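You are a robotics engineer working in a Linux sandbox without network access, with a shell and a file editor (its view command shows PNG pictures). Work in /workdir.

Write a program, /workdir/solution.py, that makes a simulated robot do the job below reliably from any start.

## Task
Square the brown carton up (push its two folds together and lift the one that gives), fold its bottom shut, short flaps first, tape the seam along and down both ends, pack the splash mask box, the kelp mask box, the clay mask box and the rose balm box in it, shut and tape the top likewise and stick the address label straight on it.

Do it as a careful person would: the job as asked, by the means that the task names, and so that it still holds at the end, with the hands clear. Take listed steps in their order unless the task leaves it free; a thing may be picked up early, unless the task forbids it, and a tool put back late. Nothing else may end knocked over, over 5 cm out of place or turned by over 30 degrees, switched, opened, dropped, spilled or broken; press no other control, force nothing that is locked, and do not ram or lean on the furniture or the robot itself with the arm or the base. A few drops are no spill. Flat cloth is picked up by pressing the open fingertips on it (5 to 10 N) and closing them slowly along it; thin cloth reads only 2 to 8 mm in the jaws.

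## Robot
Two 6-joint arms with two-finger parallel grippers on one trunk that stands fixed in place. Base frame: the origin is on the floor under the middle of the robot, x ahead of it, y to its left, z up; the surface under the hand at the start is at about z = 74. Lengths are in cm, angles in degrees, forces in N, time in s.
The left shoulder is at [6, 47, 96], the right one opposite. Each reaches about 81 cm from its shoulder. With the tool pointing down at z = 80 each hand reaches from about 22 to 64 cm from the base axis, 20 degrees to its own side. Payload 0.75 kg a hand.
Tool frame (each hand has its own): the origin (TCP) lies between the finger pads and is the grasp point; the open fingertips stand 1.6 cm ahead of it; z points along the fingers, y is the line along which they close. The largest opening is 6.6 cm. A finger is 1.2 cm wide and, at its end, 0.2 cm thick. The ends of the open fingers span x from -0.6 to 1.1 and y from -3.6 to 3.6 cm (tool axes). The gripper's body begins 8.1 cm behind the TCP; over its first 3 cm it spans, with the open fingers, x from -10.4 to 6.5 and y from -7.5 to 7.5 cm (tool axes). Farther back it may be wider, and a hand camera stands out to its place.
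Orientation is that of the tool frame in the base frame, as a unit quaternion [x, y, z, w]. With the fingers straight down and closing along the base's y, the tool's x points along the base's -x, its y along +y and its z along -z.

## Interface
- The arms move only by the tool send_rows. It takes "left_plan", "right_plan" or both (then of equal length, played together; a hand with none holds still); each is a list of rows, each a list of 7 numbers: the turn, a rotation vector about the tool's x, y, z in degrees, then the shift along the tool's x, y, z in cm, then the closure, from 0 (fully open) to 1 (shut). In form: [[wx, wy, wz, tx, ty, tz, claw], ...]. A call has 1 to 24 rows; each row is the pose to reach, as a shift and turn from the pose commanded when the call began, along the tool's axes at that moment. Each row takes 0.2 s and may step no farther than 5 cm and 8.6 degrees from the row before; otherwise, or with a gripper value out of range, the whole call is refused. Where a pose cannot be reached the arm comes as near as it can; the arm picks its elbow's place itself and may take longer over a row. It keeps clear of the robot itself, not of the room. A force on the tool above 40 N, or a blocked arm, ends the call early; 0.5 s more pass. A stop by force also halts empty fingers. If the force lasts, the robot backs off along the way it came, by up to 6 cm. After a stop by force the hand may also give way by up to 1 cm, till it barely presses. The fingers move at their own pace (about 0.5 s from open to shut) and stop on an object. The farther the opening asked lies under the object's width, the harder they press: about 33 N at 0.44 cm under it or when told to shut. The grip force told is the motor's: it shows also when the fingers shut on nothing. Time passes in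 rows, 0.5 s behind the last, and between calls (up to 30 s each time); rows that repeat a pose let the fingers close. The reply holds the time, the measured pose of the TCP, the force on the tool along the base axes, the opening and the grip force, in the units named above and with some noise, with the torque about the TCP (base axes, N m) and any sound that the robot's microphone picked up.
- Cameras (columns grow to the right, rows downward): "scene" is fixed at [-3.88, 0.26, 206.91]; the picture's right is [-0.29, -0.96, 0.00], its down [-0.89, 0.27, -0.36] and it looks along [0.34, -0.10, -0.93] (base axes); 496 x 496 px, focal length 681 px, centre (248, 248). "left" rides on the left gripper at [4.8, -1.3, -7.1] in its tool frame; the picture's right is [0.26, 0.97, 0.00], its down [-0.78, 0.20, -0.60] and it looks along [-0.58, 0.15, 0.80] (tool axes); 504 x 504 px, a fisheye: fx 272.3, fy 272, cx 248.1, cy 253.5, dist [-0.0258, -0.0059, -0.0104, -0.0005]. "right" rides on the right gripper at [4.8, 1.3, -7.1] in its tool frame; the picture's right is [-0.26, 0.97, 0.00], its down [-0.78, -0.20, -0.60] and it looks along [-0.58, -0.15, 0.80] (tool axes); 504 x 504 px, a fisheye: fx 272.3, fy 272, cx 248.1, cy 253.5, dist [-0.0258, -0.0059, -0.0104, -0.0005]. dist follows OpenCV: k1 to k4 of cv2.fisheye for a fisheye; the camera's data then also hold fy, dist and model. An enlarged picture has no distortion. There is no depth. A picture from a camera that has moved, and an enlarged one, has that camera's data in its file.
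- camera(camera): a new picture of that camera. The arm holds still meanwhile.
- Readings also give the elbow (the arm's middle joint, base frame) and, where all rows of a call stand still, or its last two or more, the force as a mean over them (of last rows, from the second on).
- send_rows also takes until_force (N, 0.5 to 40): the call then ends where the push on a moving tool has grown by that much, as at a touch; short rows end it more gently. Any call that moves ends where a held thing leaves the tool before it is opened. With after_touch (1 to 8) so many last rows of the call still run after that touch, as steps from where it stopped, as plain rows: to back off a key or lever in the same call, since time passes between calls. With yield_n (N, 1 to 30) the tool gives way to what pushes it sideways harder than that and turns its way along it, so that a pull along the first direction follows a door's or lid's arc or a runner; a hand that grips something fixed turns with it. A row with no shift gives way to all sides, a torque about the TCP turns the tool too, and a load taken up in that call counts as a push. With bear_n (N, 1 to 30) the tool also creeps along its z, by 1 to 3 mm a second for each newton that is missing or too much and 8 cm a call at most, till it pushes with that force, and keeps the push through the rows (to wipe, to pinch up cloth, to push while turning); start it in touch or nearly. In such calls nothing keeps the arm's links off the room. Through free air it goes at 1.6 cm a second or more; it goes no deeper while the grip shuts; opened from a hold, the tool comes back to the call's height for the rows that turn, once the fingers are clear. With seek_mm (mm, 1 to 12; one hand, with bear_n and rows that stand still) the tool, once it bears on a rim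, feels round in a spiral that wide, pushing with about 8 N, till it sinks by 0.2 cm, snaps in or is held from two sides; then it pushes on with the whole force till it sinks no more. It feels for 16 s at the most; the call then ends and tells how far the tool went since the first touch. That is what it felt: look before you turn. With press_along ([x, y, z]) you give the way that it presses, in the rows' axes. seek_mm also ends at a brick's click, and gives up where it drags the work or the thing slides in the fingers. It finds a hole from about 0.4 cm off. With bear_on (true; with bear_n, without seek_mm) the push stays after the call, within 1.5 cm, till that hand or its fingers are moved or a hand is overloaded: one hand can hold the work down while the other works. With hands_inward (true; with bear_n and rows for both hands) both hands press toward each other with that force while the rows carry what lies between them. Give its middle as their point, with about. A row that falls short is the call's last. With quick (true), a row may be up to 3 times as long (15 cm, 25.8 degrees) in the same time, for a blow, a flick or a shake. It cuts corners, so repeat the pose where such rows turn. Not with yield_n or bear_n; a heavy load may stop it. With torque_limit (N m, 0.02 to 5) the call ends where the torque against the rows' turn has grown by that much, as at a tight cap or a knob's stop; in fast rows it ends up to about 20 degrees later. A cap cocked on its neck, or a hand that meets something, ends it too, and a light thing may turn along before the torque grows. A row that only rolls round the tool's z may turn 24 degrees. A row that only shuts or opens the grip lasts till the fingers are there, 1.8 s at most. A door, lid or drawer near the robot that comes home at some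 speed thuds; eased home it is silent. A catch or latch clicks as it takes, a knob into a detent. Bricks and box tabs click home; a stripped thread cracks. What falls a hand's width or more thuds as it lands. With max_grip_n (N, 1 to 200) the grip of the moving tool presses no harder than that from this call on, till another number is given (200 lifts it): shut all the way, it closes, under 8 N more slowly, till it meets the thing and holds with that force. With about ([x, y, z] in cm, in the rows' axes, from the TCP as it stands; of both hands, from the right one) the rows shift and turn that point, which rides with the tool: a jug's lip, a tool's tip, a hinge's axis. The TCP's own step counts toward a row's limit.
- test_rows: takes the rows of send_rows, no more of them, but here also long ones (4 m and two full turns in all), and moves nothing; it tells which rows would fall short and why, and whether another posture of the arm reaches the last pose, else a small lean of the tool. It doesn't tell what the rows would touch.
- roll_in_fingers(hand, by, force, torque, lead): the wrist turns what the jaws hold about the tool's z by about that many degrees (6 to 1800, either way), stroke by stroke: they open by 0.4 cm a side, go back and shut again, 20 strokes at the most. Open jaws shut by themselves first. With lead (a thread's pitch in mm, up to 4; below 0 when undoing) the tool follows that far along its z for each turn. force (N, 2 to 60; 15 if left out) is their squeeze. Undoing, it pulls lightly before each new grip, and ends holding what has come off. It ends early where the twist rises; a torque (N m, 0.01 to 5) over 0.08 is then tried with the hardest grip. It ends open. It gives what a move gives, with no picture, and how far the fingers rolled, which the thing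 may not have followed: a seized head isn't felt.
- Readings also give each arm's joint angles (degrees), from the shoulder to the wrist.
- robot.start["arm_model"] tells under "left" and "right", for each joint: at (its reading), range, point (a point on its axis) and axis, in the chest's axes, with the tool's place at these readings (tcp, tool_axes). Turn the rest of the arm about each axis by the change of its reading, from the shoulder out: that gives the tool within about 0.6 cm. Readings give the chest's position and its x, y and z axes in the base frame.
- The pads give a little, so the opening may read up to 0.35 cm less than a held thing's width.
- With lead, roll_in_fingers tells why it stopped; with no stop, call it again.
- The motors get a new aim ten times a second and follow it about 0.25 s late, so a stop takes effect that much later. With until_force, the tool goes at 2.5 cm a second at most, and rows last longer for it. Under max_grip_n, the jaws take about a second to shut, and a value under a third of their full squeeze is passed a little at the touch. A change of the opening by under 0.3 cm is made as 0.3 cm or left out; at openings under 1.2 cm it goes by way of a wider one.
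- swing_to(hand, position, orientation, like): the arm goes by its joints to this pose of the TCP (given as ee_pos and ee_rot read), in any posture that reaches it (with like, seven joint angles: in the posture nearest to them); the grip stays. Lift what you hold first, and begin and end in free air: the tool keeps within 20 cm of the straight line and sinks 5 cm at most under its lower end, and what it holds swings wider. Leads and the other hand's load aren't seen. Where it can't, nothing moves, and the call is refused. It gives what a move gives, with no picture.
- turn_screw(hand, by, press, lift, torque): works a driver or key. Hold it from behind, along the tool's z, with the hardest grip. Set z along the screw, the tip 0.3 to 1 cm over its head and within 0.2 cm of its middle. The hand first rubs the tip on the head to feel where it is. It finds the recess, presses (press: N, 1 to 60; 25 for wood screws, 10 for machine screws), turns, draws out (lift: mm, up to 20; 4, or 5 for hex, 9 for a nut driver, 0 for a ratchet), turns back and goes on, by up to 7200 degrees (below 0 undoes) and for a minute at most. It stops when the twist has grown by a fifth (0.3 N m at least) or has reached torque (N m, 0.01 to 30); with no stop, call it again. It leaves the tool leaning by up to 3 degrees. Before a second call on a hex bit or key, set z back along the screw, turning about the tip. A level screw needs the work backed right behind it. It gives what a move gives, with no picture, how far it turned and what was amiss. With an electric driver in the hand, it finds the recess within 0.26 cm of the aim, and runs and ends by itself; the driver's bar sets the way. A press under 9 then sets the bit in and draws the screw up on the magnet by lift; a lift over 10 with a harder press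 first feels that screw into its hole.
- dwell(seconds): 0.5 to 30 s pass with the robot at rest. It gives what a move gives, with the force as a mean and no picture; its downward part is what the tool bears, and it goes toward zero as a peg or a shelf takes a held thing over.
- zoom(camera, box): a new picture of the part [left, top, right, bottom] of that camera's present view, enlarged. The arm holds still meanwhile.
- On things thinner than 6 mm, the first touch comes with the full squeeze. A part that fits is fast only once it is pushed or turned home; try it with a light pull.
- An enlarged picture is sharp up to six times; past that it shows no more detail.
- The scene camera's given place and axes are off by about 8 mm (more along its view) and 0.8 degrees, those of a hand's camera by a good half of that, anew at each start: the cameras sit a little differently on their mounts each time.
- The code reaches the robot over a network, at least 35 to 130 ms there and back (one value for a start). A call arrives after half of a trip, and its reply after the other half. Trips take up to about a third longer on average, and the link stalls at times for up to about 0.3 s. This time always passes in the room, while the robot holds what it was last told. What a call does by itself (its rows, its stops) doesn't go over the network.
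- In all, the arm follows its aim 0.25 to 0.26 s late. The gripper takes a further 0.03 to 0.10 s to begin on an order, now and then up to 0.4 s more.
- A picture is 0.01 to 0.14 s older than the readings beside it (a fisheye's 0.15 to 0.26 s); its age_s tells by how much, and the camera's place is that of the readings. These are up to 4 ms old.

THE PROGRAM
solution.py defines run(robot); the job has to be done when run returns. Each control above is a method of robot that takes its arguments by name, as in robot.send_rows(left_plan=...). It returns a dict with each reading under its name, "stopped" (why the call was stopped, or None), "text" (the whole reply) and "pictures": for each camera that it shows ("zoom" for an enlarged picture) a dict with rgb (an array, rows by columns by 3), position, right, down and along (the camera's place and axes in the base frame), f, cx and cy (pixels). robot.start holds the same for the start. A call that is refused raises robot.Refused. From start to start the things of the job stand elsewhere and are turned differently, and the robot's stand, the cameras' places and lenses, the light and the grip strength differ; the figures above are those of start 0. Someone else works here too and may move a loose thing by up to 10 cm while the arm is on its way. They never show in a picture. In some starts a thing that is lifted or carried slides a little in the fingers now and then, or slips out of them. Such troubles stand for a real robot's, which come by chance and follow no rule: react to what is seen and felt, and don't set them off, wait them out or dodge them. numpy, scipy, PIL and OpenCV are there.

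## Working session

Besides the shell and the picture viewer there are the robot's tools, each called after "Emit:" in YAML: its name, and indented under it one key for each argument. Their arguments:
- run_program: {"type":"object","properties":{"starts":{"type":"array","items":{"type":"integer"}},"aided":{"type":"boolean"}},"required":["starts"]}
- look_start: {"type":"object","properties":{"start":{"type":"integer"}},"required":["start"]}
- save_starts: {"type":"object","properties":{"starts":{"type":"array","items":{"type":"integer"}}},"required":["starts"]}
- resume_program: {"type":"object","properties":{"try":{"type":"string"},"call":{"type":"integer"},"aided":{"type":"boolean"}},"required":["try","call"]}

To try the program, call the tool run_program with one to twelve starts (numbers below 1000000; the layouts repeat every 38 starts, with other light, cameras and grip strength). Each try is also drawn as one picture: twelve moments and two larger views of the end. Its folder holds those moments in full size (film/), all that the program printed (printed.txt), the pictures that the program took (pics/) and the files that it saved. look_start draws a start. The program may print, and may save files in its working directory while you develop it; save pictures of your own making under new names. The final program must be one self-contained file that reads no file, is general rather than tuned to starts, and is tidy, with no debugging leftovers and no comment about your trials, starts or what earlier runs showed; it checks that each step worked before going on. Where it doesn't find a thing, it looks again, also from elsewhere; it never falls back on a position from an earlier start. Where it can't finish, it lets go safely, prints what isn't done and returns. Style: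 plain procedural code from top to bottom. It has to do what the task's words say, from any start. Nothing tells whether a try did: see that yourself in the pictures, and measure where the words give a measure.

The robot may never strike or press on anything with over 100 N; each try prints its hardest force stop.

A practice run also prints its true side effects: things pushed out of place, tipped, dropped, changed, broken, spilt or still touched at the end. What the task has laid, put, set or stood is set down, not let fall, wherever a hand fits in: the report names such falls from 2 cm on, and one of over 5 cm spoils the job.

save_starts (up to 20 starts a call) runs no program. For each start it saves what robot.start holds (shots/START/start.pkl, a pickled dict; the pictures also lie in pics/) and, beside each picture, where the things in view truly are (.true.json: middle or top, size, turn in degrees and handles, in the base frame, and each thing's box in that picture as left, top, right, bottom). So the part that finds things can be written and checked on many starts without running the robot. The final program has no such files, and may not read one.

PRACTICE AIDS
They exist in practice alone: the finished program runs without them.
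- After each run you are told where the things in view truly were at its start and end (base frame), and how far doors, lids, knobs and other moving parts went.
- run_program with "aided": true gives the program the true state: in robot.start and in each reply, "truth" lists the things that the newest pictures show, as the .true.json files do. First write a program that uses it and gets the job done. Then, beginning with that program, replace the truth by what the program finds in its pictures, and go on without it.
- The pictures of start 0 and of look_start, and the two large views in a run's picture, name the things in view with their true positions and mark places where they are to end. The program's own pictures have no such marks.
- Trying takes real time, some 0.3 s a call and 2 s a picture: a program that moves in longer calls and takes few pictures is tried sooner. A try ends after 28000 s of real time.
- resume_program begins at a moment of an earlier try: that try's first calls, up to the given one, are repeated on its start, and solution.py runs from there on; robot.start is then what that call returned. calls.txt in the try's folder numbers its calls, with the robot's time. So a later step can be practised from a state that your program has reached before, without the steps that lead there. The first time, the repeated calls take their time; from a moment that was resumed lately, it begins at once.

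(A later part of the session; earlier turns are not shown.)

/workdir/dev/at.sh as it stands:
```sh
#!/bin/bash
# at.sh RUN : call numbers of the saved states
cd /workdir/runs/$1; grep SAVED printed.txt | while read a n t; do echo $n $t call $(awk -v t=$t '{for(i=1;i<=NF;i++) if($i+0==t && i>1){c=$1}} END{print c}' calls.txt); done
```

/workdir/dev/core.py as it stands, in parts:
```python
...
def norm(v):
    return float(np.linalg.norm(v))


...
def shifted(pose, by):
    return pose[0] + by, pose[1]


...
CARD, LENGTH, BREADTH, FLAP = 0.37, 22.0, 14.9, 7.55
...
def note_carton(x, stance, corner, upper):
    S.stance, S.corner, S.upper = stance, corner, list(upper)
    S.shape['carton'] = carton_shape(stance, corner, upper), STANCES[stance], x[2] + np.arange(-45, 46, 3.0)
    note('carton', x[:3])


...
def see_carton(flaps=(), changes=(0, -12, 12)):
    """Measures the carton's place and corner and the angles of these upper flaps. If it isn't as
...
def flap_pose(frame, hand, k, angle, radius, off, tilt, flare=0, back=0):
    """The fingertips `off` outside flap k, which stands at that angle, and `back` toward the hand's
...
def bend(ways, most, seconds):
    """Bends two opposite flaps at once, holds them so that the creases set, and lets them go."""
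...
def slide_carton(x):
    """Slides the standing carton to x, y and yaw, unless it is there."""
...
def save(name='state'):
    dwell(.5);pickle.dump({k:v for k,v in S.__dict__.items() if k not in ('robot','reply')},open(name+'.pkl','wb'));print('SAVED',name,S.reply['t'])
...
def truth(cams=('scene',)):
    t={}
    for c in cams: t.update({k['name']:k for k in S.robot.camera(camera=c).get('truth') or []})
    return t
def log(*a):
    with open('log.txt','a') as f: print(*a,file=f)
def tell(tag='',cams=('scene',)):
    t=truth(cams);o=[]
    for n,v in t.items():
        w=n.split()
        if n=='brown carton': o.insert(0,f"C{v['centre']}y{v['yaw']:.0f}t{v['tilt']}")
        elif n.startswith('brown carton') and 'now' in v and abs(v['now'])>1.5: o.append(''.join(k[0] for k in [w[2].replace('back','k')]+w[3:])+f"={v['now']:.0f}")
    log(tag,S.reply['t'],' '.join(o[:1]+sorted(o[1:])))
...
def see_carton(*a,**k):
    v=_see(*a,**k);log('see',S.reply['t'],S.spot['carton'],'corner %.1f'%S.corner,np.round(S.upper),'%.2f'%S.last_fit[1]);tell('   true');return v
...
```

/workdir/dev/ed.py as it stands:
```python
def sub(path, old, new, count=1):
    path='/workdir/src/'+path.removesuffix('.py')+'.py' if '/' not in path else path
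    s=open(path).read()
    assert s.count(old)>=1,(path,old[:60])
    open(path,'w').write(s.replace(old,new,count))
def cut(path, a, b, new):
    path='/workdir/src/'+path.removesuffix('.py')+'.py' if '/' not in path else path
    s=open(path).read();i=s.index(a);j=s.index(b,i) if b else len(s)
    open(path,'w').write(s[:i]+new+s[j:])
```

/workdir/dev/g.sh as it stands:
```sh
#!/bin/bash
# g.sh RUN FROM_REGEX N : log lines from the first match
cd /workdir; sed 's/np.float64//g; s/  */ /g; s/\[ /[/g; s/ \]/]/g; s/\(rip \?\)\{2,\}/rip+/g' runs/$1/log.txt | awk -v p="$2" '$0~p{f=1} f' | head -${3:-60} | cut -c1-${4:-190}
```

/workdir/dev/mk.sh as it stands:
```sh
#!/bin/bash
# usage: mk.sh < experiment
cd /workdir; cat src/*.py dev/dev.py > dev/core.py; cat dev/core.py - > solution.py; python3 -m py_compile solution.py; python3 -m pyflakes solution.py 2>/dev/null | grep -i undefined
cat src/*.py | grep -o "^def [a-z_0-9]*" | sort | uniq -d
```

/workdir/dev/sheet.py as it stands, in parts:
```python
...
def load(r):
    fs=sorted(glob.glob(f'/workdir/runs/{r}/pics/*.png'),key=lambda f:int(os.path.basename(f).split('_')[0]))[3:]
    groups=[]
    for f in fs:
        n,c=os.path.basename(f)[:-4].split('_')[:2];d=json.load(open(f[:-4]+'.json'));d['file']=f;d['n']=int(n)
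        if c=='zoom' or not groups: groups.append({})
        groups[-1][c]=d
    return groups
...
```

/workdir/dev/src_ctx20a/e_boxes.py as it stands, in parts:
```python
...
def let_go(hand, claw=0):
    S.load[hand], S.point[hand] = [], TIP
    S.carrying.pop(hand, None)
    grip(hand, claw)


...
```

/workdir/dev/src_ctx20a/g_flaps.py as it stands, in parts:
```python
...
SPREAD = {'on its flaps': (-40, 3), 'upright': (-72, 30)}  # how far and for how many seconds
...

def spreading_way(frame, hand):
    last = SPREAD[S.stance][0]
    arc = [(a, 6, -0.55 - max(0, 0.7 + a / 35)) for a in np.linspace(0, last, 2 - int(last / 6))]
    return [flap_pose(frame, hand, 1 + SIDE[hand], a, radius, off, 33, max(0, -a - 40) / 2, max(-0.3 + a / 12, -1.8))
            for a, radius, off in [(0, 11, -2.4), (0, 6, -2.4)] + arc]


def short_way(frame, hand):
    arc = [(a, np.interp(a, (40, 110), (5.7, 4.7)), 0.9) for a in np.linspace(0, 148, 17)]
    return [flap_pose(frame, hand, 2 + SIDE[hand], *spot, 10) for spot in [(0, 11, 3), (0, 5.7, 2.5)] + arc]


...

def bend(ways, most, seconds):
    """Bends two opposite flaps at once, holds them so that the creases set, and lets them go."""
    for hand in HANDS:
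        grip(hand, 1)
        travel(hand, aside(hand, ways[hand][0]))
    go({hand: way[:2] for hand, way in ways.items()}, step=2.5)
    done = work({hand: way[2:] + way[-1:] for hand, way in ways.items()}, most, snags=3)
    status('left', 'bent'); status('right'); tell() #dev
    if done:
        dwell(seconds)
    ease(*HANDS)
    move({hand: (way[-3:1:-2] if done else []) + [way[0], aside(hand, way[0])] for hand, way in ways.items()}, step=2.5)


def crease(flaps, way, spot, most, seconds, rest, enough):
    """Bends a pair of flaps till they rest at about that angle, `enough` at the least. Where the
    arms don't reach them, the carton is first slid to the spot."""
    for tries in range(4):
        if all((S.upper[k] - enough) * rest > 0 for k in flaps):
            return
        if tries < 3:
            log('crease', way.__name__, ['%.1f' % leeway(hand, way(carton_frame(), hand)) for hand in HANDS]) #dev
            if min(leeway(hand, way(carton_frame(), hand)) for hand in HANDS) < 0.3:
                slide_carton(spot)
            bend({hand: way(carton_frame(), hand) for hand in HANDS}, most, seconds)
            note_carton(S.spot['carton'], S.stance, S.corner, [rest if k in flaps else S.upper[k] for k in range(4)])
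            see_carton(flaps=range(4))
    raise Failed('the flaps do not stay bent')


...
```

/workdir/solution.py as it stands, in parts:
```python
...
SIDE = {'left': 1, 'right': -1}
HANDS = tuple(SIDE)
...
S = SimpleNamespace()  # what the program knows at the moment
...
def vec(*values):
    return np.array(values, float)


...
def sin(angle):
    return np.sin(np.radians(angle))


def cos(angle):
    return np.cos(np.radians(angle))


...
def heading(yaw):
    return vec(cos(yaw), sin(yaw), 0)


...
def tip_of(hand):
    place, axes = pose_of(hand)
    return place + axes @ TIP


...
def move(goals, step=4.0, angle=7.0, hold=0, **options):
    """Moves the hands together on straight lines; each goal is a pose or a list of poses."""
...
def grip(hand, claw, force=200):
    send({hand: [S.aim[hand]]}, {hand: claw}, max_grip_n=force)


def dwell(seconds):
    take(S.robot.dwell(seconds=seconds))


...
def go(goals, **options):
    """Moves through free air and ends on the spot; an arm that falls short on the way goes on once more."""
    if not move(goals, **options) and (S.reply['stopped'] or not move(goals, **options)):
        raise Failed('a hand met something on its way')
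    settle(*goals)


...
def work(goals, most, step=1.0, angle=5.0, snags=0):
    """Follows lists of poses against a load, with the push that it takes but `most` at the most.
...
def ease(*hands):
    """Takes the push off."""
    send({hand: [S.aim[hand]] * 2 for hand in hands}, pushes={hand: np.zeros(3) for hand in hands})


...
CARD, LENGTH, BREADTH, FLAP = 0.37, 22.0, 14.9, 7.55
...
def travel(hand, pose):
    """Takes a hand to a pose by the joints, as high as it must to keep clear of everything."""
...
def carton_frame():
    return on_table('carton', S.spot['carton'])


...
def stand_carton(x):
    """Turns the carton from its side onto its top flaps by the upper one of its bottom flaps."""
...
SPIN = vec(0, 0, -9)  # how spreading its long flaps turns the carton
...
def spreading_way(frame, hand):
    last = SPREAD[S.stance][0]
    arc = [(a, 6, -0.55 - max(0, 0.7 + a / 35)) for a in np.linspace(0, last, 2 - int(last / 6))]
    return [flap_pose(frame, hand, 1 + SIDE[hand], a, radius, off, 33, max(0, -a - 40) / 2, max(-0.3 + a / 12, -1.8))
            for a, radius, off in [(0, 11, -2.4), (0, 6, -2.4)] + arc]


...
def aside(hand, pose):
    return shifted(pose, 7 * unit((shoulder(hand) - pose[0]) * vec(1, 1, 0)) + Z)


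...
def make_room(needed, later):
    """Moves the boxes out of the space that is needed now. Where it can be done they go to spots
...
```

View /workdir/view/a.png

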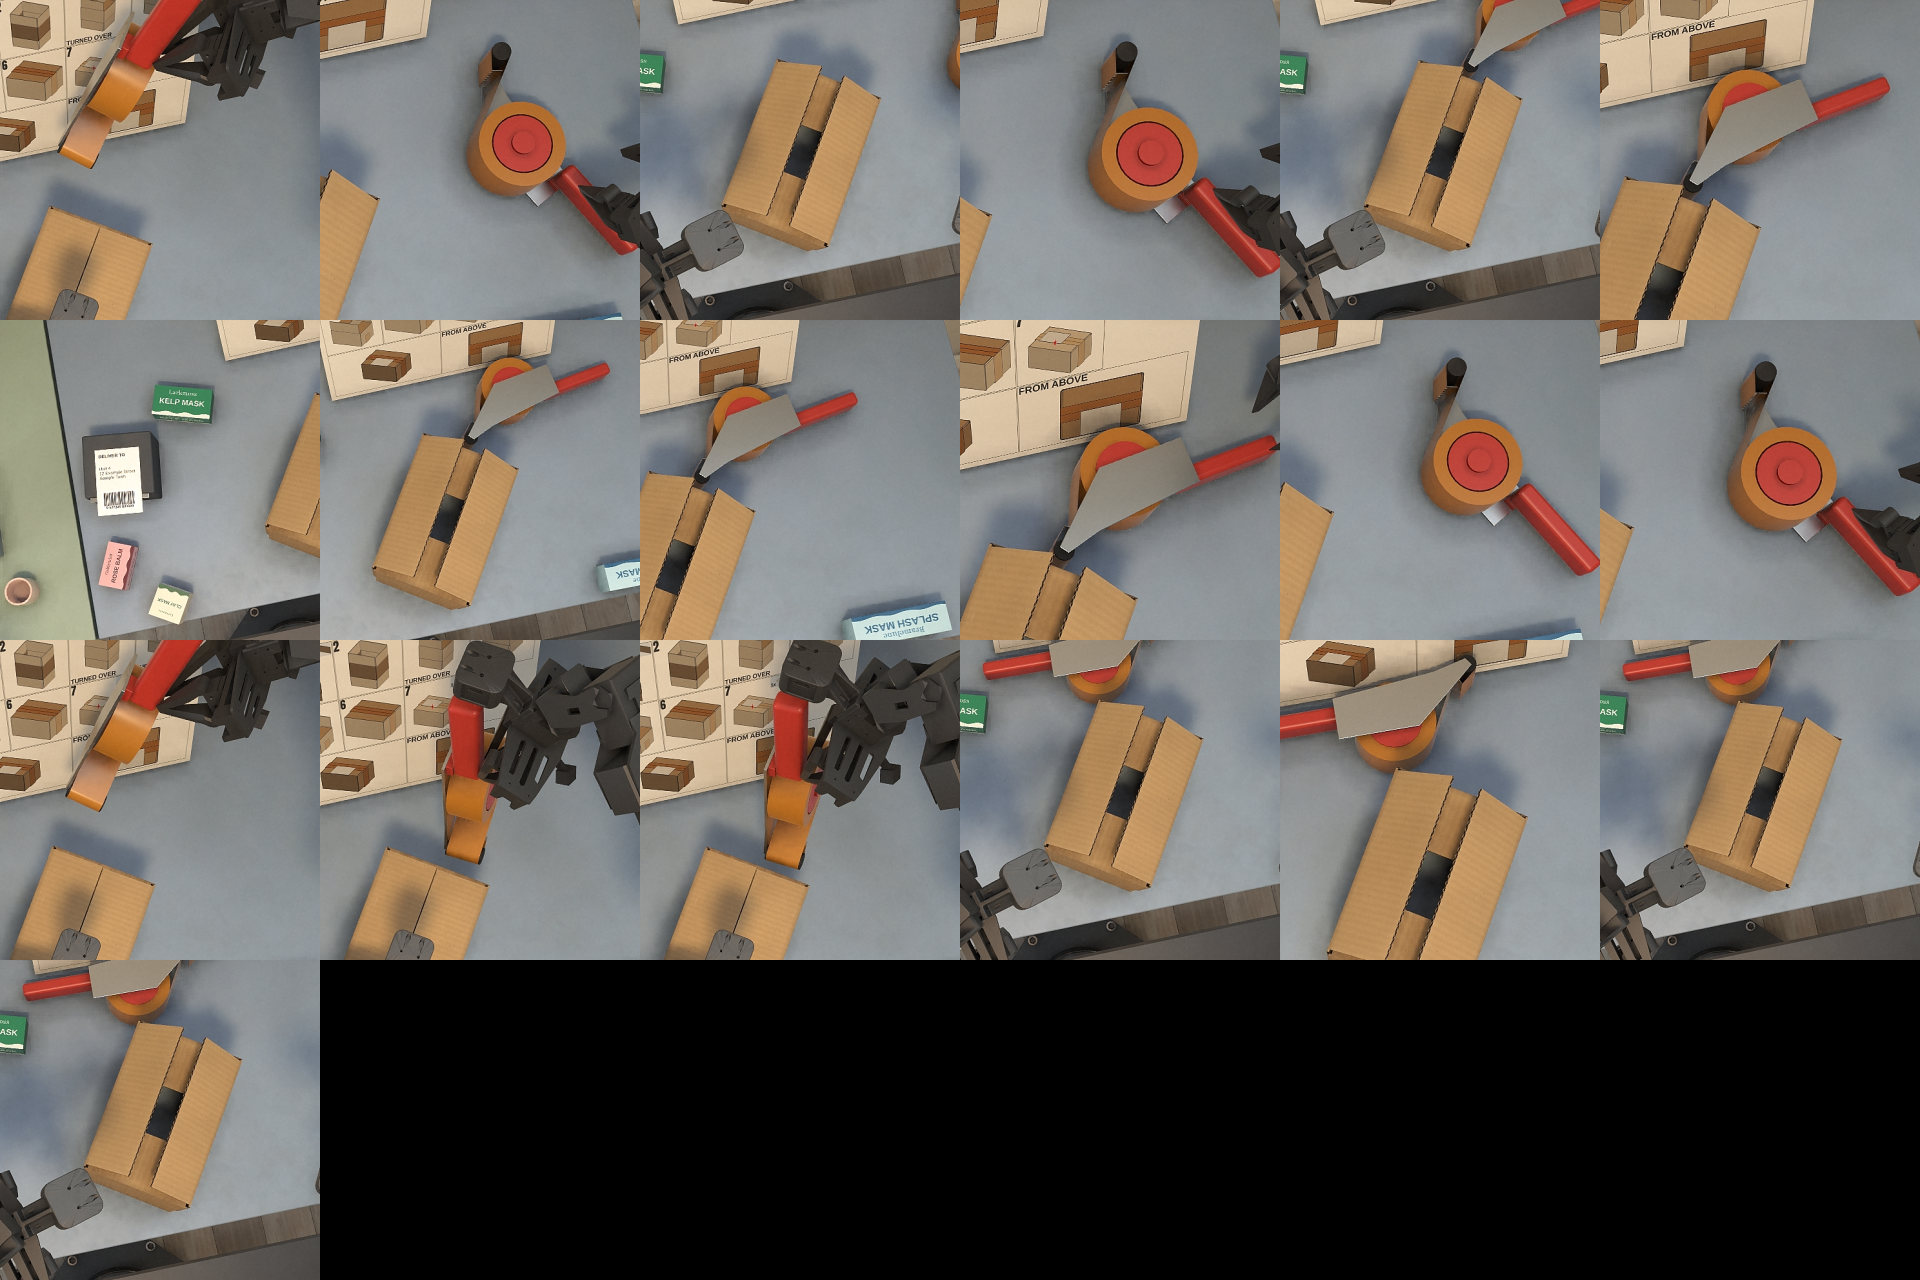

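```bash
cd /workdir && cp -r src dev/src_ctx21a && cp solution.py dev/good_142.py && dev/mk.sh <<'E'
def run(robot):
    load(robot,'134_start189/s2')
    stand_carton(S.taping - SPIN)
    make_room(S.later, [])
    save('pre')
    F=carton_frame();ways={h:spreading_way(F,h) for h in HANDS}
    for hand in HANDS:
        grip(hand, 1)
        travel(hand, aside(hand, ways[hand][0]))
    go({hand: way[:2] for hand, way in ways.items()}, step=2.5)
    def look(tag):
        t=truth(('scene','left','right'));o=[]
        for h,n in (('left','back'),('right','front')):
            f=t.get(f'brown carton {n} bottom flap');c=t.get('brown carton') or t.get('brown carton inside top')
            if not f or not c: o.append('-');continue
            s=SIDE[h];out=s*heading(c['yaw']+90);a=-f['now'];nrm=cos(a)*out-sin(a)*Z;al=sin(a)*out+cos(a)*Z;d=tip_of(h)-vec(*f['centre'])
            o.append('%s a%.1f off%.2f r%.1f y%.0f push%s'%(h[0],-a,d@nrm,d@al+FLAP/2,c['yaw'],S.push[h].round(1)))
        log(tag,S.reply['t'],*o)
    for k in range(2,len(ways['left'])+1):
        work({h:[w[min(k,len(w)-1)]] for h,w in ways.items()},14,snags=3);look(k)
    dwell(3);look('held');ease(*HANDS);look('eased')
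    for k in range(len(ways['left'])-3,1,-2):
        move({h:w[k] for h,w in ways.items()},step=2.5);look('back%d'%k)
    move({h:w[0] for h,w in ways.items()},step=2.5);look('up');tell()
E
```

```text
(no output)
```

Emit:
resume_program:
  try: "134_start189"
  call: 437
  aided: true

```text
start 189: the program ran to its end; ended at 709 s after 99 calls; force stops 0; side effects: none; picture: runs/144_start189/film.png
truly, at the start (base frame, cm): splash mask box middle [44.4, -3.8, 76.3], turned -16.0 degrees; brown carton inside top [47.3, -26.4, 81.8], turned -76.0 degrees; kelp mask box middle [59.9, -7.4, 75.8], turned -3.0 degrees; clay mask box middle [44.4, 8.8, 76.3], turned -50.0 degrees; rose balm box middle [45.8, 17.8, 75.6], turned -4.0 degrees; address label middle [57.5, 9.6, 81.5], turned -101.0 degrees; brown carton front bottom flap middle [43.0, -27.4, 74.2], turned to 0.0 degrees (shut 90.0, open 0.0); brown carton left bottom flap middle [42.6, -23.9, 74.8], turned to 0.0 degrees (shut 90.0, open 0.0); brown carton back bottom flap middle [46.6, -42.0, 75.1], turned to 0.0 degrees (shut 90.0, open 0.0); label feeder middle [60.0, 9.1, 77.7], turned -101.0 degrees; brown carton left wall middle [51.3, -21.8, 74.8], turned to 2.0 degrees (shut 90.0, open 0.0); brown carton back wall middle [55.7, -39.8, 75.1], turned to 178.0 degrees (shut 90.0, open 0.0); small pink bowl middle [43.2, 31.7, 75.8], turned -90.0 degrees; brown carton left top flap middle [60.1, -19.7, 74.8], turned to 0.0 degrees (shut 90.0, open 0.0); brown carton front top flap middle [61.3, -23.0, 74.2], turned to 0.0 degrees (shut 90.0, open 0.0); brown carton back top flap middle [64.8, -37.6, 75.1], turned to 0.0 degrees (shut 90.0, open 0.0)
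truly, at the end (base frame, cm): brown carton middle [37.0, -17.6, 87.1], turned -39.0 degrees; splash mask box middle [34.0, -54.1, 76.3], turned -91.0 degrees; brown carton inside top [41.9, -11.7, 92.1], turned -39.0 degrees; kelp mask box middle [37.5, -72.4, 75.8], turned -1.0 degrees; clay mask box middle [55.4, 21.0, 76.3], turned 178.0 degrees; rose balm box middle [56.6, -50.8, 75.6], turned -149.0 degrees; address label middle [57.5, 9.6, 81.5], turned -101.0 degrees; brown carton back bottom flap middle [47.1, -4.0, 96.2], turned to -24.9 degrees (shut 90.0, open 0.0); brown carton front bottom flap middle [36.3, -18.5, 96.3], turned to -18.1 degrees (shut 90.0, open 0.0); brown carton right bottom flap middle [50.2, -18.5, 96.1], turned to 0.0 degrees (shut 90.0, open 0.0); brown carton left bottom flap middle [32.8, -4.3, 96.1], turned to -1.4 degrees (shut 90.0, open 0.0); brown carton back wall middle [46.1, -5.2, 87.1], turned to 87.0 degrees (shut 90.0, open 0.0); brown carton right wall middle [50.3, -18.5, 87.1], turned to 93.0 degrees (shut 90.0, open 0.0); brown carton left wall middle [32.9, -4.3, 87.1], turned to 93.0 degrees (shut 90.0, open 0.0); brown carton back top flap middle [46.1, -5.3, 77.8], turned to 0.6 degrees (shut 90.0, open 0.0); brown carton front top flap middle [37.1, -17.5, 77.8], turned to 1.5 degrees (shut 90.0, open 0.0)
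truly, parts that move: brown carton front bottom flap turns from 90 (shut) to 0 (open) degrees: 0 at the start, -36.1 to 0.4 on the way, -18.1 at the end; brown carton left bottom flap turns from 90 (shut) to 0 (open) degrees: 0 at the start, -1.5 to 0 on the way, -1.4 at the end; brown carton back bottom flap turns from 90 (shut) to 0 (open) degrees: 0 at the start, -47.5 to 0.1 on the way, -24.9 at the end; brown carton left wall turns from 90 (shut) to 0 (open) degrees: 2 at the start, 2 to 135 on the way, 93 at the end; brown carton back wall turns from 90 (shut) to 0 (open) degrees: 178 at the start, 45 to 178 on the way, 87 at the end; brown carton left top flap turns from 90 (shut) to 0 (open) degrees: 0 at the start, 0 to 0 on the way, 0 at the end; brown carton front top flap turns from 90 (shut) to 0 (open) degrees: 0 at the start, 0 to 1.9 on the way, 1.5 at the end; brown carton back top flap turns from 90 (shut) to 0 (open) degrees: 0 at the start, -0.1 to 0.9 on the way, 0.6 at the end
SAVED pre 675.3
```

```bash
cd /workdir; r=$(ls runs | tail -1); echo $r; dev/g.sh $r "see" 40; dev/at.sh $r
```

```text
144_start189
see 672.4 [41.84 -10.5 -24.39] corner 87.7 [4. 1. -2. -2.] 0.52
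 true 672.4 C[38.7, -17.6, 87.1]y-25t90 kw=92 lw=88 rw=88
2 688.9 l a-0.4 off-1.17 r6.4 y-26 push[-1. 1.5 -0.] r a-1.3 off-1.61 r6.0 y-26 push[0.2 0.3 -0.9]
3 690.0 l a-3.4 off-1.01 r6.4 y-28 push[-1.7 2.3 -1.2] r a-3.5 off-1.39 r6.1 y-28 push[0.1 0.4 -1.2]
4 691.1 l a-7.3 off-0.75 r6.4 y-33 push[-1.5 3.5 -2.1] r a-7.2 off-0.97 r6.1 y-33 push[0.1 0.6 -1.5]
5 692.4 l a-12.1 off-0.56 r6.4 y-37 push[-1.6 5. -3.] r a-11.0 off-0.58 r6.0 y-37 push[-0.2 0.5 -2.1]
6 693.6 l a-19.8 off-0.37 r6.2 y-38 push[-0.8 5.8 -4.1] r a-14.9 off-0.44 r6.0 y-38 push[-0.4 0.2 -2.6]
7 694.7 l a-21.4 off-0.32 r6.0 y-38 push[0.2 5.8 -4.9] r a-19.7 off-0.38 r6.0 y-38 push[-0.6 -0.6 -3.5]
8 695.8 l a-36.4 off-0.56 r5.9 y-38 push[1.9 6. -5.9] r a-24.9 off-0.31 r6.0 y-38 push[-0.7 -1.6 -4.6]
9 697.0 l a-44.5 off-0.58 r6.0 y-38 push[2.7 6. -5.7] r a-34.6 off-0.44 r5.9 y-38 push[-0.6 -2.6 -6.1]
10 698.1 l a-47.3 off-0.54 r6.3 y-38 push[2.8 6.2 -4.9] r a-35.4 off-0.40 r6.0 y-38 push[-0.3 -2.4 -7.2]
held 702.0 l a-47.5 off-0.53 r6.4 y-38 push[2.8 6.2 -4.9] r a-36.1 off-0.35 r6.0 y-38 push[-0.3 -2.4 -7.2]
eased 703.3 l a-40.1 off-0.48 r6.7 y-38 push[0. 0. 0.] r a-33.4 off-0.37 r6.0 y-38 push[0. 0. 0.]
back7 704.5 l a-29.9 off-0.52 r7.0 y-39 push[0. 0. 0.] r a-19.3 off-0.37 r6.1 y-39 push[0. 0. 0.]
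back5 705.6 l a-24.9 off-1.02 r7.0 y-39 push[0. 0. 0.] r a-18.1 off-1.47 r6.1 y-39 push[0. 0. 0.]
back3 706.7 l a-24.9 off-2.75 r6.2 y-39 push[0. 0. 0.] r a-18.1 off-3.11 r5.7 y-39 push[0. 0. 0.]
up 708.5 l a-24.9 off-6.11 r9.4 y-39 push[0. 0. 0.] r a-18.1 off-6.63 r9.8 y-39 push[0. 0. 0.]
 708.5 C[37.0, -17.6, 87.1]y-39t90 fbf=-18 kbf=-25 kw=87 lw=93 rw=93
pre 675.3 call 467
```

```bash
cd /workdir && cat > dev/stress.py <<'E'
def true_frame():
    t=truth(('scene','left','right'));c=t['brown carton'];k=t.get('brown carton inside top')
    p=vec(*c['centre'])+7.63*heading(c['yaw']+90);fl=[t.get(f'brown carton {n} bottom flap',{'now':0})['now'] for n in('front','back')]
    return vec(p[0],p[1],c['yaw']),c['centre'][2],fl
def old_way(F,h,r,last):
    arc=[(a,r,-0.55-max(0,0.7+a/35)*(7.55-r)/1.55) for a in np.linspace(0,last,2-int(last/6))]
    return [flap_pose(F,h,1+SIDE[h],a,radius,off,33,0,max(-0.3+a/12,-1.8)-1) for a,radius,off in [(0,11,-3),(0,r,-3)]+arc]
def pad_way(F,h,r,last):
    arc=[(a,r,1.8*cos(a)-0.3) for a in np.linspace(0,last,2-int(last/6))]
    P=lambda a,radius,off:shifted(flap_pose(F,h,1+SIDE[h],a,radius,off,33,0,-1.3),2*SIDE[h]*F[1][:,1])
    return [P(0,11,-2),P(0,r,-2)]+[P(a,r,-0.2) for a,_,_ in arc]
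def trial(way,claw,r,last,fast,off):
    x,z,fl=true_frame();x=x+off;note_carton(x,'on its flaps',90,(fl[0],0,fl[1],0));F=carton_frame()
    ways={h:way(F,h,r,last) for h in HANDS}
    for h in HANDS: grip(h,claw);travel(h,aside(h,ways[h][0]))
    go({h:w[:2] for h,w in ways.items()},step=2.5)
    if fast: move({h:w[2::fast]+w[-1:] for h,w in ways.items()},step=4,pushes={h:8*SIDE[h]*F[1][:,1]-6*Z for h in HANDS})
    else: work({h:w[2:]+w[-1:] for h,w in ways.items()},14,snags=3)
    dwell(3);a=true_frame();P=[S.push[h].round(1) for h in HANDS];ease(*HANDS)
    move({h:w[-3:1:-2]+[w[0],aside(h,w[0])] for h,w in ways.items()},step=2.5)
    b=true_frame();log('trial',way.__name__,r,last,fast,'from',x,fl,'bent',a[2],P,'after',b)
    if abs(b[1]-87.1)>.5 or norm(b[0][:2]-a[0][:2])>2: log('STUCK');return True
    note_carton(b[0]+off,'on its flaps',90,(b[2][0],0,b[2][1],0));F=carton_frame()
    bend({h:[flap_pose(F,h,1+SIDE[h],*s,*((36,14) if h=='left' else (15,27))) for s in [(S.upper[1+SIDE[h]],11,3),(S.upper[1+SIDE[h]],5.7,2)]+[(a,5.7,.45) for a in np.linspace(S.upper[1+SIDE[h]],22,5)]] for h in HANDS},14,.5)
    x=true_frame()[0]
    if norm((x-S.taping+SPIN)/vec(3,3,16))>1: see_carton();slide_carton(S.taping-SPIN)
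def stress(robot,way,claw,cases):
    load(robot,'134_start189/s2');stand_carton(S.taping-SPIN);off=S.spot['carton']-true_frame()[0]
    for c in cases:
        if trial(way,claw,*c,off): break
E
cat dev/stress.py - <<'E' | dev/mk.sh
def run(robot):
    stress(robot,old_way,1,[(6,-32,3),(5,-32,0),(4,-32,0),(5,-35,3),(4,-35,3),(3,-35,0),(6.8,-35,3),(3,-35,3)])
E
```

```text
(no output)
```

Emit:
resume_program:
  try: "134_start189"
  call: 437
  aided: true

```text
start 189: the program crashed; ended at 974 s after 258 calls; force stops 0; side effects: none; picture: runs/145_start189/film.png
truly, at the start (base frame, cm): splash mask box middle [44.4, -3.8, 76.3], turned -16.0 degrees; brown carton inside top [47.3, -26.4, 81.8], turned -76.0 degrees; kelp mask box middle [59.9, -7.4, 75.8], turned -3.0 degrees; clay mask box middle [44.4, 8.8, 76.3], turned -50.0 degrees; rose balm box middle [45.8, 17.8, 75.6], turned -4.0 degrees; address label middle [57.5, 9.6, 81.5], turned -101.0 degrees; brown carton front bottom flap middle [43.0, -27.4, 74.2], turned to 0.0 degrees (shut 90.0, open 0.0); brown carton left bottom flap middle [42.6, -23.9, 74.8], turned to 0.0 degrees (shut 90.0, open 0.0); brown carton back bottom flap middle [46.6, -42.0, 75.1], turned to 0.0 degrees (shut 90.0, open 0.0); label feeder middle [60.0, 9.1, 77.7], turned -101.0 degrees; brown carton left wall middle [51.3, -21.8, 74.8], turned to 2.0 degrees (shut 90.0, open 0.0); brown carton back wall middle [55.7, -39.8, 75.1], turned to 178.0 degrees (shut 90.0, open 0.0); small pink bowl middle [43.2, 31.7, 75.8], turned -90.0 degrees; brown carton left top flap middle [60.1, -19.7, 74.8], turned to 0.0 degrees (shut 90.0, open 0.0); brown carton front top flap middle [61.3, -23.0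, 74.2], turned to 0.0 degrees (shut 90.0, open 0.0); brown carton back top flap middle [64.8, -37.6, 75.1], turned to 0.0 degrees (shut 90.0, open 0.0)
truly, at the end (base frame, cm): brown carton middle [33.7, -18.1, 87.1], turned -34.0 degrees; splash mask box middle [34.0, -54.1, 76.3], turned -91.0 degrees; brown carton inside top [38.0, -11.7, 92.1], turned -34.0 degrees; kelp mask box middle [37.5, -72.4, 75.8], turned -1.0 degrees; clay mask box middle [55.4, 21.0, 76.3], turned 178.0 degrees; rose balm box middle [56.6, -50.8, 75.6], turned -149.0 degrees; address label middle [57.5, 9.6, 81.5], turned -101.0 degrees; brown carton left bottom flap middle [30.9, -7.5, 96.1], turned to -1.3 degrees (shut 90.0, open 0.0); brown carton front bottom flap middle [33.7, -18.0, 96.5], turned to 2.2 degrees (shut 90.0, open 0.0); brown carton left wall middle [30.9, -7.6, 87.1], turned to 66.1 degrees (shut 90.0, open 0.0); brown carton back bottom flap middle [46.5, -10.0, 96.5], turned to 2.9 degrees (shut 90.0, open 0.0); brown carton right bottom flap middle [49.3, -20.3, 96.1], turned to -0.7 degrees (shut 90.0, open 0.0); brown carton back wall middle [46.6, -9.8, 87.1], turned to 113.9 degrees (shut 90.0, open 0.0); brown carton left top flap middle [30.9, -7.6, 78.2], turned to 0.0 degrees (shut 90.0, open 0.0); brown carton front top flap middle [33.7, -18.0, 77.8], turned to 0.6 degrees (shut 90.0, open 0.0); brown carton right wall middle [49.3, -20.3, 87.1], turned to 66.1 degrees (shut 90.0, open 0.0)
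truly, parts that move: brown carton front bottom flap turns from 90 (shut) to 0 (open) degrees: 0 at the start, -32.6 to 14.8 on the way, 2.2 at the end; brown carton left bottom flap turns from 90 (shut) to 0 (open) degrees: 0 at the start, -2 to 0 on the way, -1.3 at the end; brown carton back bottom flap turns from 90 (shut) to 0 (open) degrees: 0 at the start, -49.7 to 21.7 on the way, 2.9 at the end; brown carton left wall turns from 90 (shut) to 0 (open) degrees: 2 at the start, 2 to 93.6 on the way, 66.1 at the end; brown carton back wall turns from 90 (shut) to 0 (open) degrees: 178 at the start, 86.3 to 178 on the way, 113.9 at the end; brown carton left top flap turns from 90 (shut) to 0 (open) degrees: 0 at the start, 0 to 0 on the way, 0 at the end; brown carton front top flap turns from 90 (shut) to 0 (open) degrees: 0 at the start, 0 to 2.2 on the way, 0.6 at the end; brown carton back top flap turns from 90 (shut) to 0 (open) degrees: 0 at the start, -0.1 to 0.4 on the way, 0.3 at the end
Traceback (most recent call last):
  File "solution.py", line 2682, in run
    stress(robot,old_way,1,[(6,-32,3),(5,-32,0),(4,-32,0),(5,-35,3),(4,-35,3),(3,-35,0),(6.8,-35,3),(3,-35,3)])
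    ~~~~~~^^^^^^^^^^^^^^^^^^^^^^^^^^^^^^^^^^^^^^^^^^^^^^^^^^^^^^^^^^^^^^^^^^^^^^^^^^^^^^^^^^^^^^^^^^^^^^^^^^^^^
  File "solution.py", line 2680, in stress
    if trial(way,claw,*c,off): break
       ~~~~~^^^^^^^^^^^^^^^^^
  File "solution.py", line 2676, in trial
    if norm((x-S.taping+SPIN)/vec(3,3,16))>1: see_carton();slide_carton(S.taping-SPIN)
                                                           ~~~~~~~~~~~~^^^^^^^^^^^^^^^
  File "solution.py", line 1766, in slide_carton
    raise Failed('the carton can not be slid to where the arms reach it')
<run_path>.Failed: the carton can not be slid to where the arms reach it
```

```bash
cd /workdir; r=$(ls runs | tail -1); echo $r; dev/g.sh $r "see" 140 250 | grep -E "trial|STUCK|!|TROUB" | sed 's/array//g'
```

```text
145_start189
trial old_way 6 -32 3 from [41.66 -10.34 -23.44] [0.3, -0.0] bent [-32.6, -49.7] [([3.2, 7.3, -6.]), ([-3.2, -7.3, -6.])] after (([41.58, -11.85, -35.]), 87.1, [-15.7, -25.9])
trial old_way 5 -32 0 from [40.66 -10.84 -23.44] [2.0, 3.1] bent [-23.2, -34.2] [([4.3, 4.1, -3.9]), ([-3.1, -4.2, 1.5])] after (([41.1 , -12.29, -38.]), 87.1, [-6.5, -10.1])
trial old_way 4 -32 0 from [40.55 -11.33 -28.44] [2.1, 3.1] bent [-20.0, -25.8] [([4. , 3.9, -4.4]), ([-2.7, -2.7, -0.7])] after (([41.37, -13.39, -48.]), 87.1, [-3.6, -3.2])
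```

```bash
cd /workdir && python3 - <<'E'
exec(open('dev/ed.py').read())
cut('g_flaps.py',"def spreading_way","def short_way",'''def spreading_way(frame, hand):
    """The open jaws go astride a long flap, and the inner finger's pad bends it outward."""
    last = SPREAD[S.stance][0]
    arc = [(a, 6, -CARD / 2) for a in np.linspace(0, last, 2 - int(last / 6))]
    poses = [flap_pose(frame, hand, 1 + SIDE[hand], a, radius, off, 33, max(0, -a - 40) / 2, max(-0.3 + a / 12, -2.2))
             for a, radius, off in [(0, 11, -2.4), (0, 6, -2.4)] + arc]
    return [shifted(pose, SIDE[hand] * 3.3 * pose[1][:, 1]) for pose in poses]


''')
sub('g_flaps.py',"def bend(ways, most, seconds):","def bend(ways, claw, most, seconds):")
sub('g_flaps.py',"        grip(hand, 1)\n","        grip(hand, claw)\n")
sub('g_flaps.py',"for hand in HANDS}, most, seconds)","for hand in HANDS}, 1 if rest > 0 else 0, most, seconds)")
import cv2,numpy as np
P='runs/143_start247/pics/'
cv2.imwrite('view/a.png',np.vstack([np.hstack([cv2.resize(cv2.imread(P+f'{n+k}_{c}.png'),(450,450)) for n in (511,711,727,738)]) for k,c in ((1,'left'),(2,'right'))]))
E
grep -n "def drag\b" -A42 src/e_boxes.py; grep -n "def drag(" -A42 src/*.py | cut -d- -f3-; cat src/c_fit.py | sed -n 1,100p
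```

```text
178:def drag(name, grips, weight=0):
179-    """Tries to draw a thing that can't be picked up to where there are grips on it. False if there is no way."""
180-    start, around = S.spot[name], others(name)
181-    ends = (size_of(name)[0] / 2 - 1.8) * vec(0, 1, -1) if name in BOXES else [0]
182-    yaws = sorted(range(40, 321, 20), key=lambda yaw: abs(yaw - 180))
183-    for touch, along, distance, yaw, hand in product(TOUCHES, ends, (5, 8, 11, 15, 20, 26), yaws, HANDS):
184-        spots = [np.r_[start[:3] + distance * share * heading(yaw), start[3:]] for share in np.linspace(0, 1, 5)]
185-        way = [touching(hand, on_table(name, x)[0] + along * heading(x[2]) + S.shape[name][1] * Z, *touch) for x in spots[::2]]
186-        if all(workable(hand, pose, around, 0) for pose in way) \
187-                and all(gap_between([part for x in spots[1:] for part in model_of(name)(x)], parts)
188-                        > min(0.8, gap_between(S.parts[name], parts)) for own, parts in S.parts.items() if own != name) \
189-                and spots[-1][0] > S.near + 2 and all(grips(x) for x in spots[3:]):
190-            log('drag', name, hand, start, spots[-1]) #dev
191-            if stroke(name, hand, way, weight):
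192-                note(name, spots[-1])
193-                confirm(name, glance(on_table(name, spots[-1])[0], 18, hand))
194-            return True
195-    return False
196-
197-
198-def drag_box(name):
199-    return drag(name, lambda x: grips_at(name, x))
src/e_boxes.py:178:def drag(name, grips, weight=0):
    """Tries to draw a thing that can't be picked up to where there are grips on it. False if there is no way."""
    start, around = S.spot[name], others(name)
    ends = (size_of(name)[0] / 2 - 1.8) * vec(0, 1, -1) if name in BOXES else [0]
    yaws = sorted(range(40, 321, 20), key=lambda yaw: abs(yaw - 180))
    for touch, along, distance, yaw, hand in product(TOUCHES, ends, (5, 8, 11, 15, 20, 26), yaws, HANDS):
        spots = [np.r_[start[:3] + distance * share * heading(yaw), start[3:]] for share in np.linspace(0, 1, 5)]
        way = [touching(hand, on_table(name, x)[0] + along * heading(x[2]) + S.shape[name][1] * Z, *touch) for x in spots[::2]]
        if all(workable(hand, pose, around, 0) for pose in way) \
                and all(gap_between([part for x in spots[1:] for part in model_of(name)(x)], parts)
                        > min(0.8, gap_between(S.parts[name], parts)) for own, parts in S.parts.items() if own != name) \
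                and spots[-1][0] > S.near + 2 and all(grips(x) for x in spots[3:]):
            log('drag', name, hand, start, spots[-1]) #dev
            if stroke(name, hand, way, weight):
                note(name, spots[-1])
                confirm(name, glance(on_table(name, spots[-1])[0], 18, hand))
            return True
    return False


def drag_box(name):
    return drag(name, lambda x: grips_at(name, x))


# ---------------------------------------------------------------- fitting shapes to pictures

def outline(parts):
    pieces = [shape.pieces @ axes.T for shape, _, axes in parts]
    for own, (_, place, _) in zip(pieces, parts):
        own[:, 0] += place
    return np.concatenate(pieces)


def facing(view, pieces, parts):
    """Which pieces of edges the parts themselves leave open to the camera."""
    middle, _, a, b = pieces.swapaxes(0, 1)
    back = view.origin - middle
    one, other = (a * back).sum(1) > 0, (b * back).sum(1) > 0
    return np.where((a * b).sum(1) < 0.8, one | other, one ^ other) \
        & (first_hit(parts, view.origin, -unit(back)) > np.linalg.norm(back, axis=1) - 0.3)


def edges_near(view, pieces, shifts):
    """The picture's edges beside each piece: how far off (pixels) and how clear they are, how far
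    each of the shifts moves the piece across itself, and how exact a match can be."""
    line = project(view, pieces[:, :1] + pieces[:, 1:2] * np.linspace(-0.8, 0.8, 7)[:, None])
    across = unit(line[:, -1] - line[:, 0] + 1e-9)[:, ::-1] * vec(1, -1)
    effect = ((project(view, pieces[:, 0] + 0.01 * shifts) - line[:, 3]) * across).sum(-1).T / 0.01
    exact = np.hypot(0.7, 0.08 * view.focal[0] / np.linalg.norm(pieces[:, 0] - view.origin, axis=1))
    span = 2.5 * np.linalg.norm(effect, axis=1) + 3 * exact
    offsets = np.arange(-2 - int(min(span.max(), 70)), 3 + int(min(span.max(), 70)))
    pixels = line[:, None] + across[:, None, None] * offsets[:, None, None]
    tone = sample(view.tone, pixels.reshape(len(line), -1, 2)).reshape(len(line), -1, 7, 3)
    steps = np.sort(tone[:, 2:] - tone[:, :-2], axis=2)[:, :, 2:5].mean(2)
    slope = np.linalg.norm(steps, axis=-1)
    before, at, after = slope[:, :-2], slope[:, 1:-1], slope[:, 2:]
    peak = (at > before) & (at >= after) & (at > 0.025) & (np.abs(offsets[2:-2]) < span[:, None])
    where = offsets[2:-2] + (after - before) / np.maximum(4 * at - 2 * before - 2 * after, 1e-6) * peak
    clear = peak * at / (at + 0.06)
    best = np.argsort(-clear, axis=1)[:, :5]
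    return np.take_along_axis(where, best, 1), np.take_along_axis(clear, best, 1), effect, exact


def sightings(model, x, spread, views, around):
    parts = model(x)
    pieces = outline(parts)
    shifts = np.array([outline(model(x + 0.01 * d))[:, 0] - pieces[:, 0] for d in np.diag(spread)]) / 0.01
    found = []
    for view in views:
        ends = project(view, pieces[:, :1] + pieces[:, 1:2] * vec(-1, 0, 1)[:, None])
        keep = np.flatnonzero(in_sight(view, pieces[:, 0], ends[:, 1])
                              & (np.linalg.norm(ends[:, 2] - ends[:, 0], axis=1) > 5))
        keep = keep[facing(view, pieces[keep], parts + list(around))]
        if len(keep):
            found.append(edges_near(view, pieces[keep], shifts[:, keep]))
    return [np.concatenate(column) for column in zip(*found)]


def fit(model, x, spread, views, around=(), scales=(1, 0.35, 0.1)):
    """Moves a model's parameters, by about their spread at most, till its edges lie on those of the
    pictures. Returns them and how well the pictures bear them out, from 0 to 1."""
    x, spread, chance = np.array(x, float), np.array(spread, float), np.random.default_rng(0)
    gone, support = np.zeros(len(x)), 0.0
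    for scale in scales:
        seen = sightings(model, x, spread * scale, views, around)
        if not seen:
            return x, 0.0
        where, clear, effect, exact = seen
        blur = np.hypot(exact, 0.25 * np.linalg.norm(effect, axis=1))

        def matches(step, tolerance):
            return clear * np.exp(-0.5 * (((step @ effect.T)[..., None] - where) / tolerance[:, None]) ** 2)

        trials = np.vstack([np.zeros(len(x)), chance.normal(size=(300, len(x)))])
        step = trials[np.argmax(matches(trials, blur).max(2).sum(1) - 0.5 * ((gone + trials * scale) ** 2).sum(1))]
        for share in (1, 1, 0.6, 0.3, 0.1, 0):
            tolerance = exact + share * (blur - exact)
            match = matches(step, tolerance)
            aim = where[np.arange(len(where)), match.argmax(1)]
            weighed = effect.T * match.max(1) / tolerance ** 2
            step = np.linalg.solve(weighed @ effect + scale ** 2 * np.eye(len(x)), weighed @ aim - scale * gone)
        x, gone = x + step * scale * spread, gone + step * scale
        support = matches(step, 1.3 * exact).max(1).sum() / (len(where) + 4)
    return x, float(support)


def edge_maps(view, grain):
    """How clear a straight edge lies near each pixel, for twelve directions; grain is in pixels."""
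    shrink = max(1.0, grain / 3)
    tone = cv2.resize(view.tone, None, fx=1 / shrink, fy=1 / shrink, interpolation=cv2.INTER_AREA)
    dx, dy = cv2.Sobel(tone, -1, 1, 0) / 4, cv2.Sobel(tone, -1, 0, 1) / 4
    maps = []
    for angle in np.arange(12) * 15:
        stroke = np.zeros((9, 9), np.float32)
        for t in np.linspace(-4, 4, 17):
            stroke[round(4 + t * sin(angle)), round(4 + t * cos(angle))] += 1 / 17
        across, along = (np.linalg.norm(cv2.filter2D(dx * a + dy * b, -1, stroke), axis=-1)
                         for a, b in ((sin(angle), -cos(angle)), (cos(angle), sin(angle))))
        slope = np.maximum(across - along, 0).astype(np.float32)
        clear = cv2.GaussianBlur(slope / (slope + 0.06), (0, 0), 1.0)
        maps.append(clear - 0.4 * cv2.GaussianBlur(clear, (0, 0), 5))
    return np.array(maps), shrink
```

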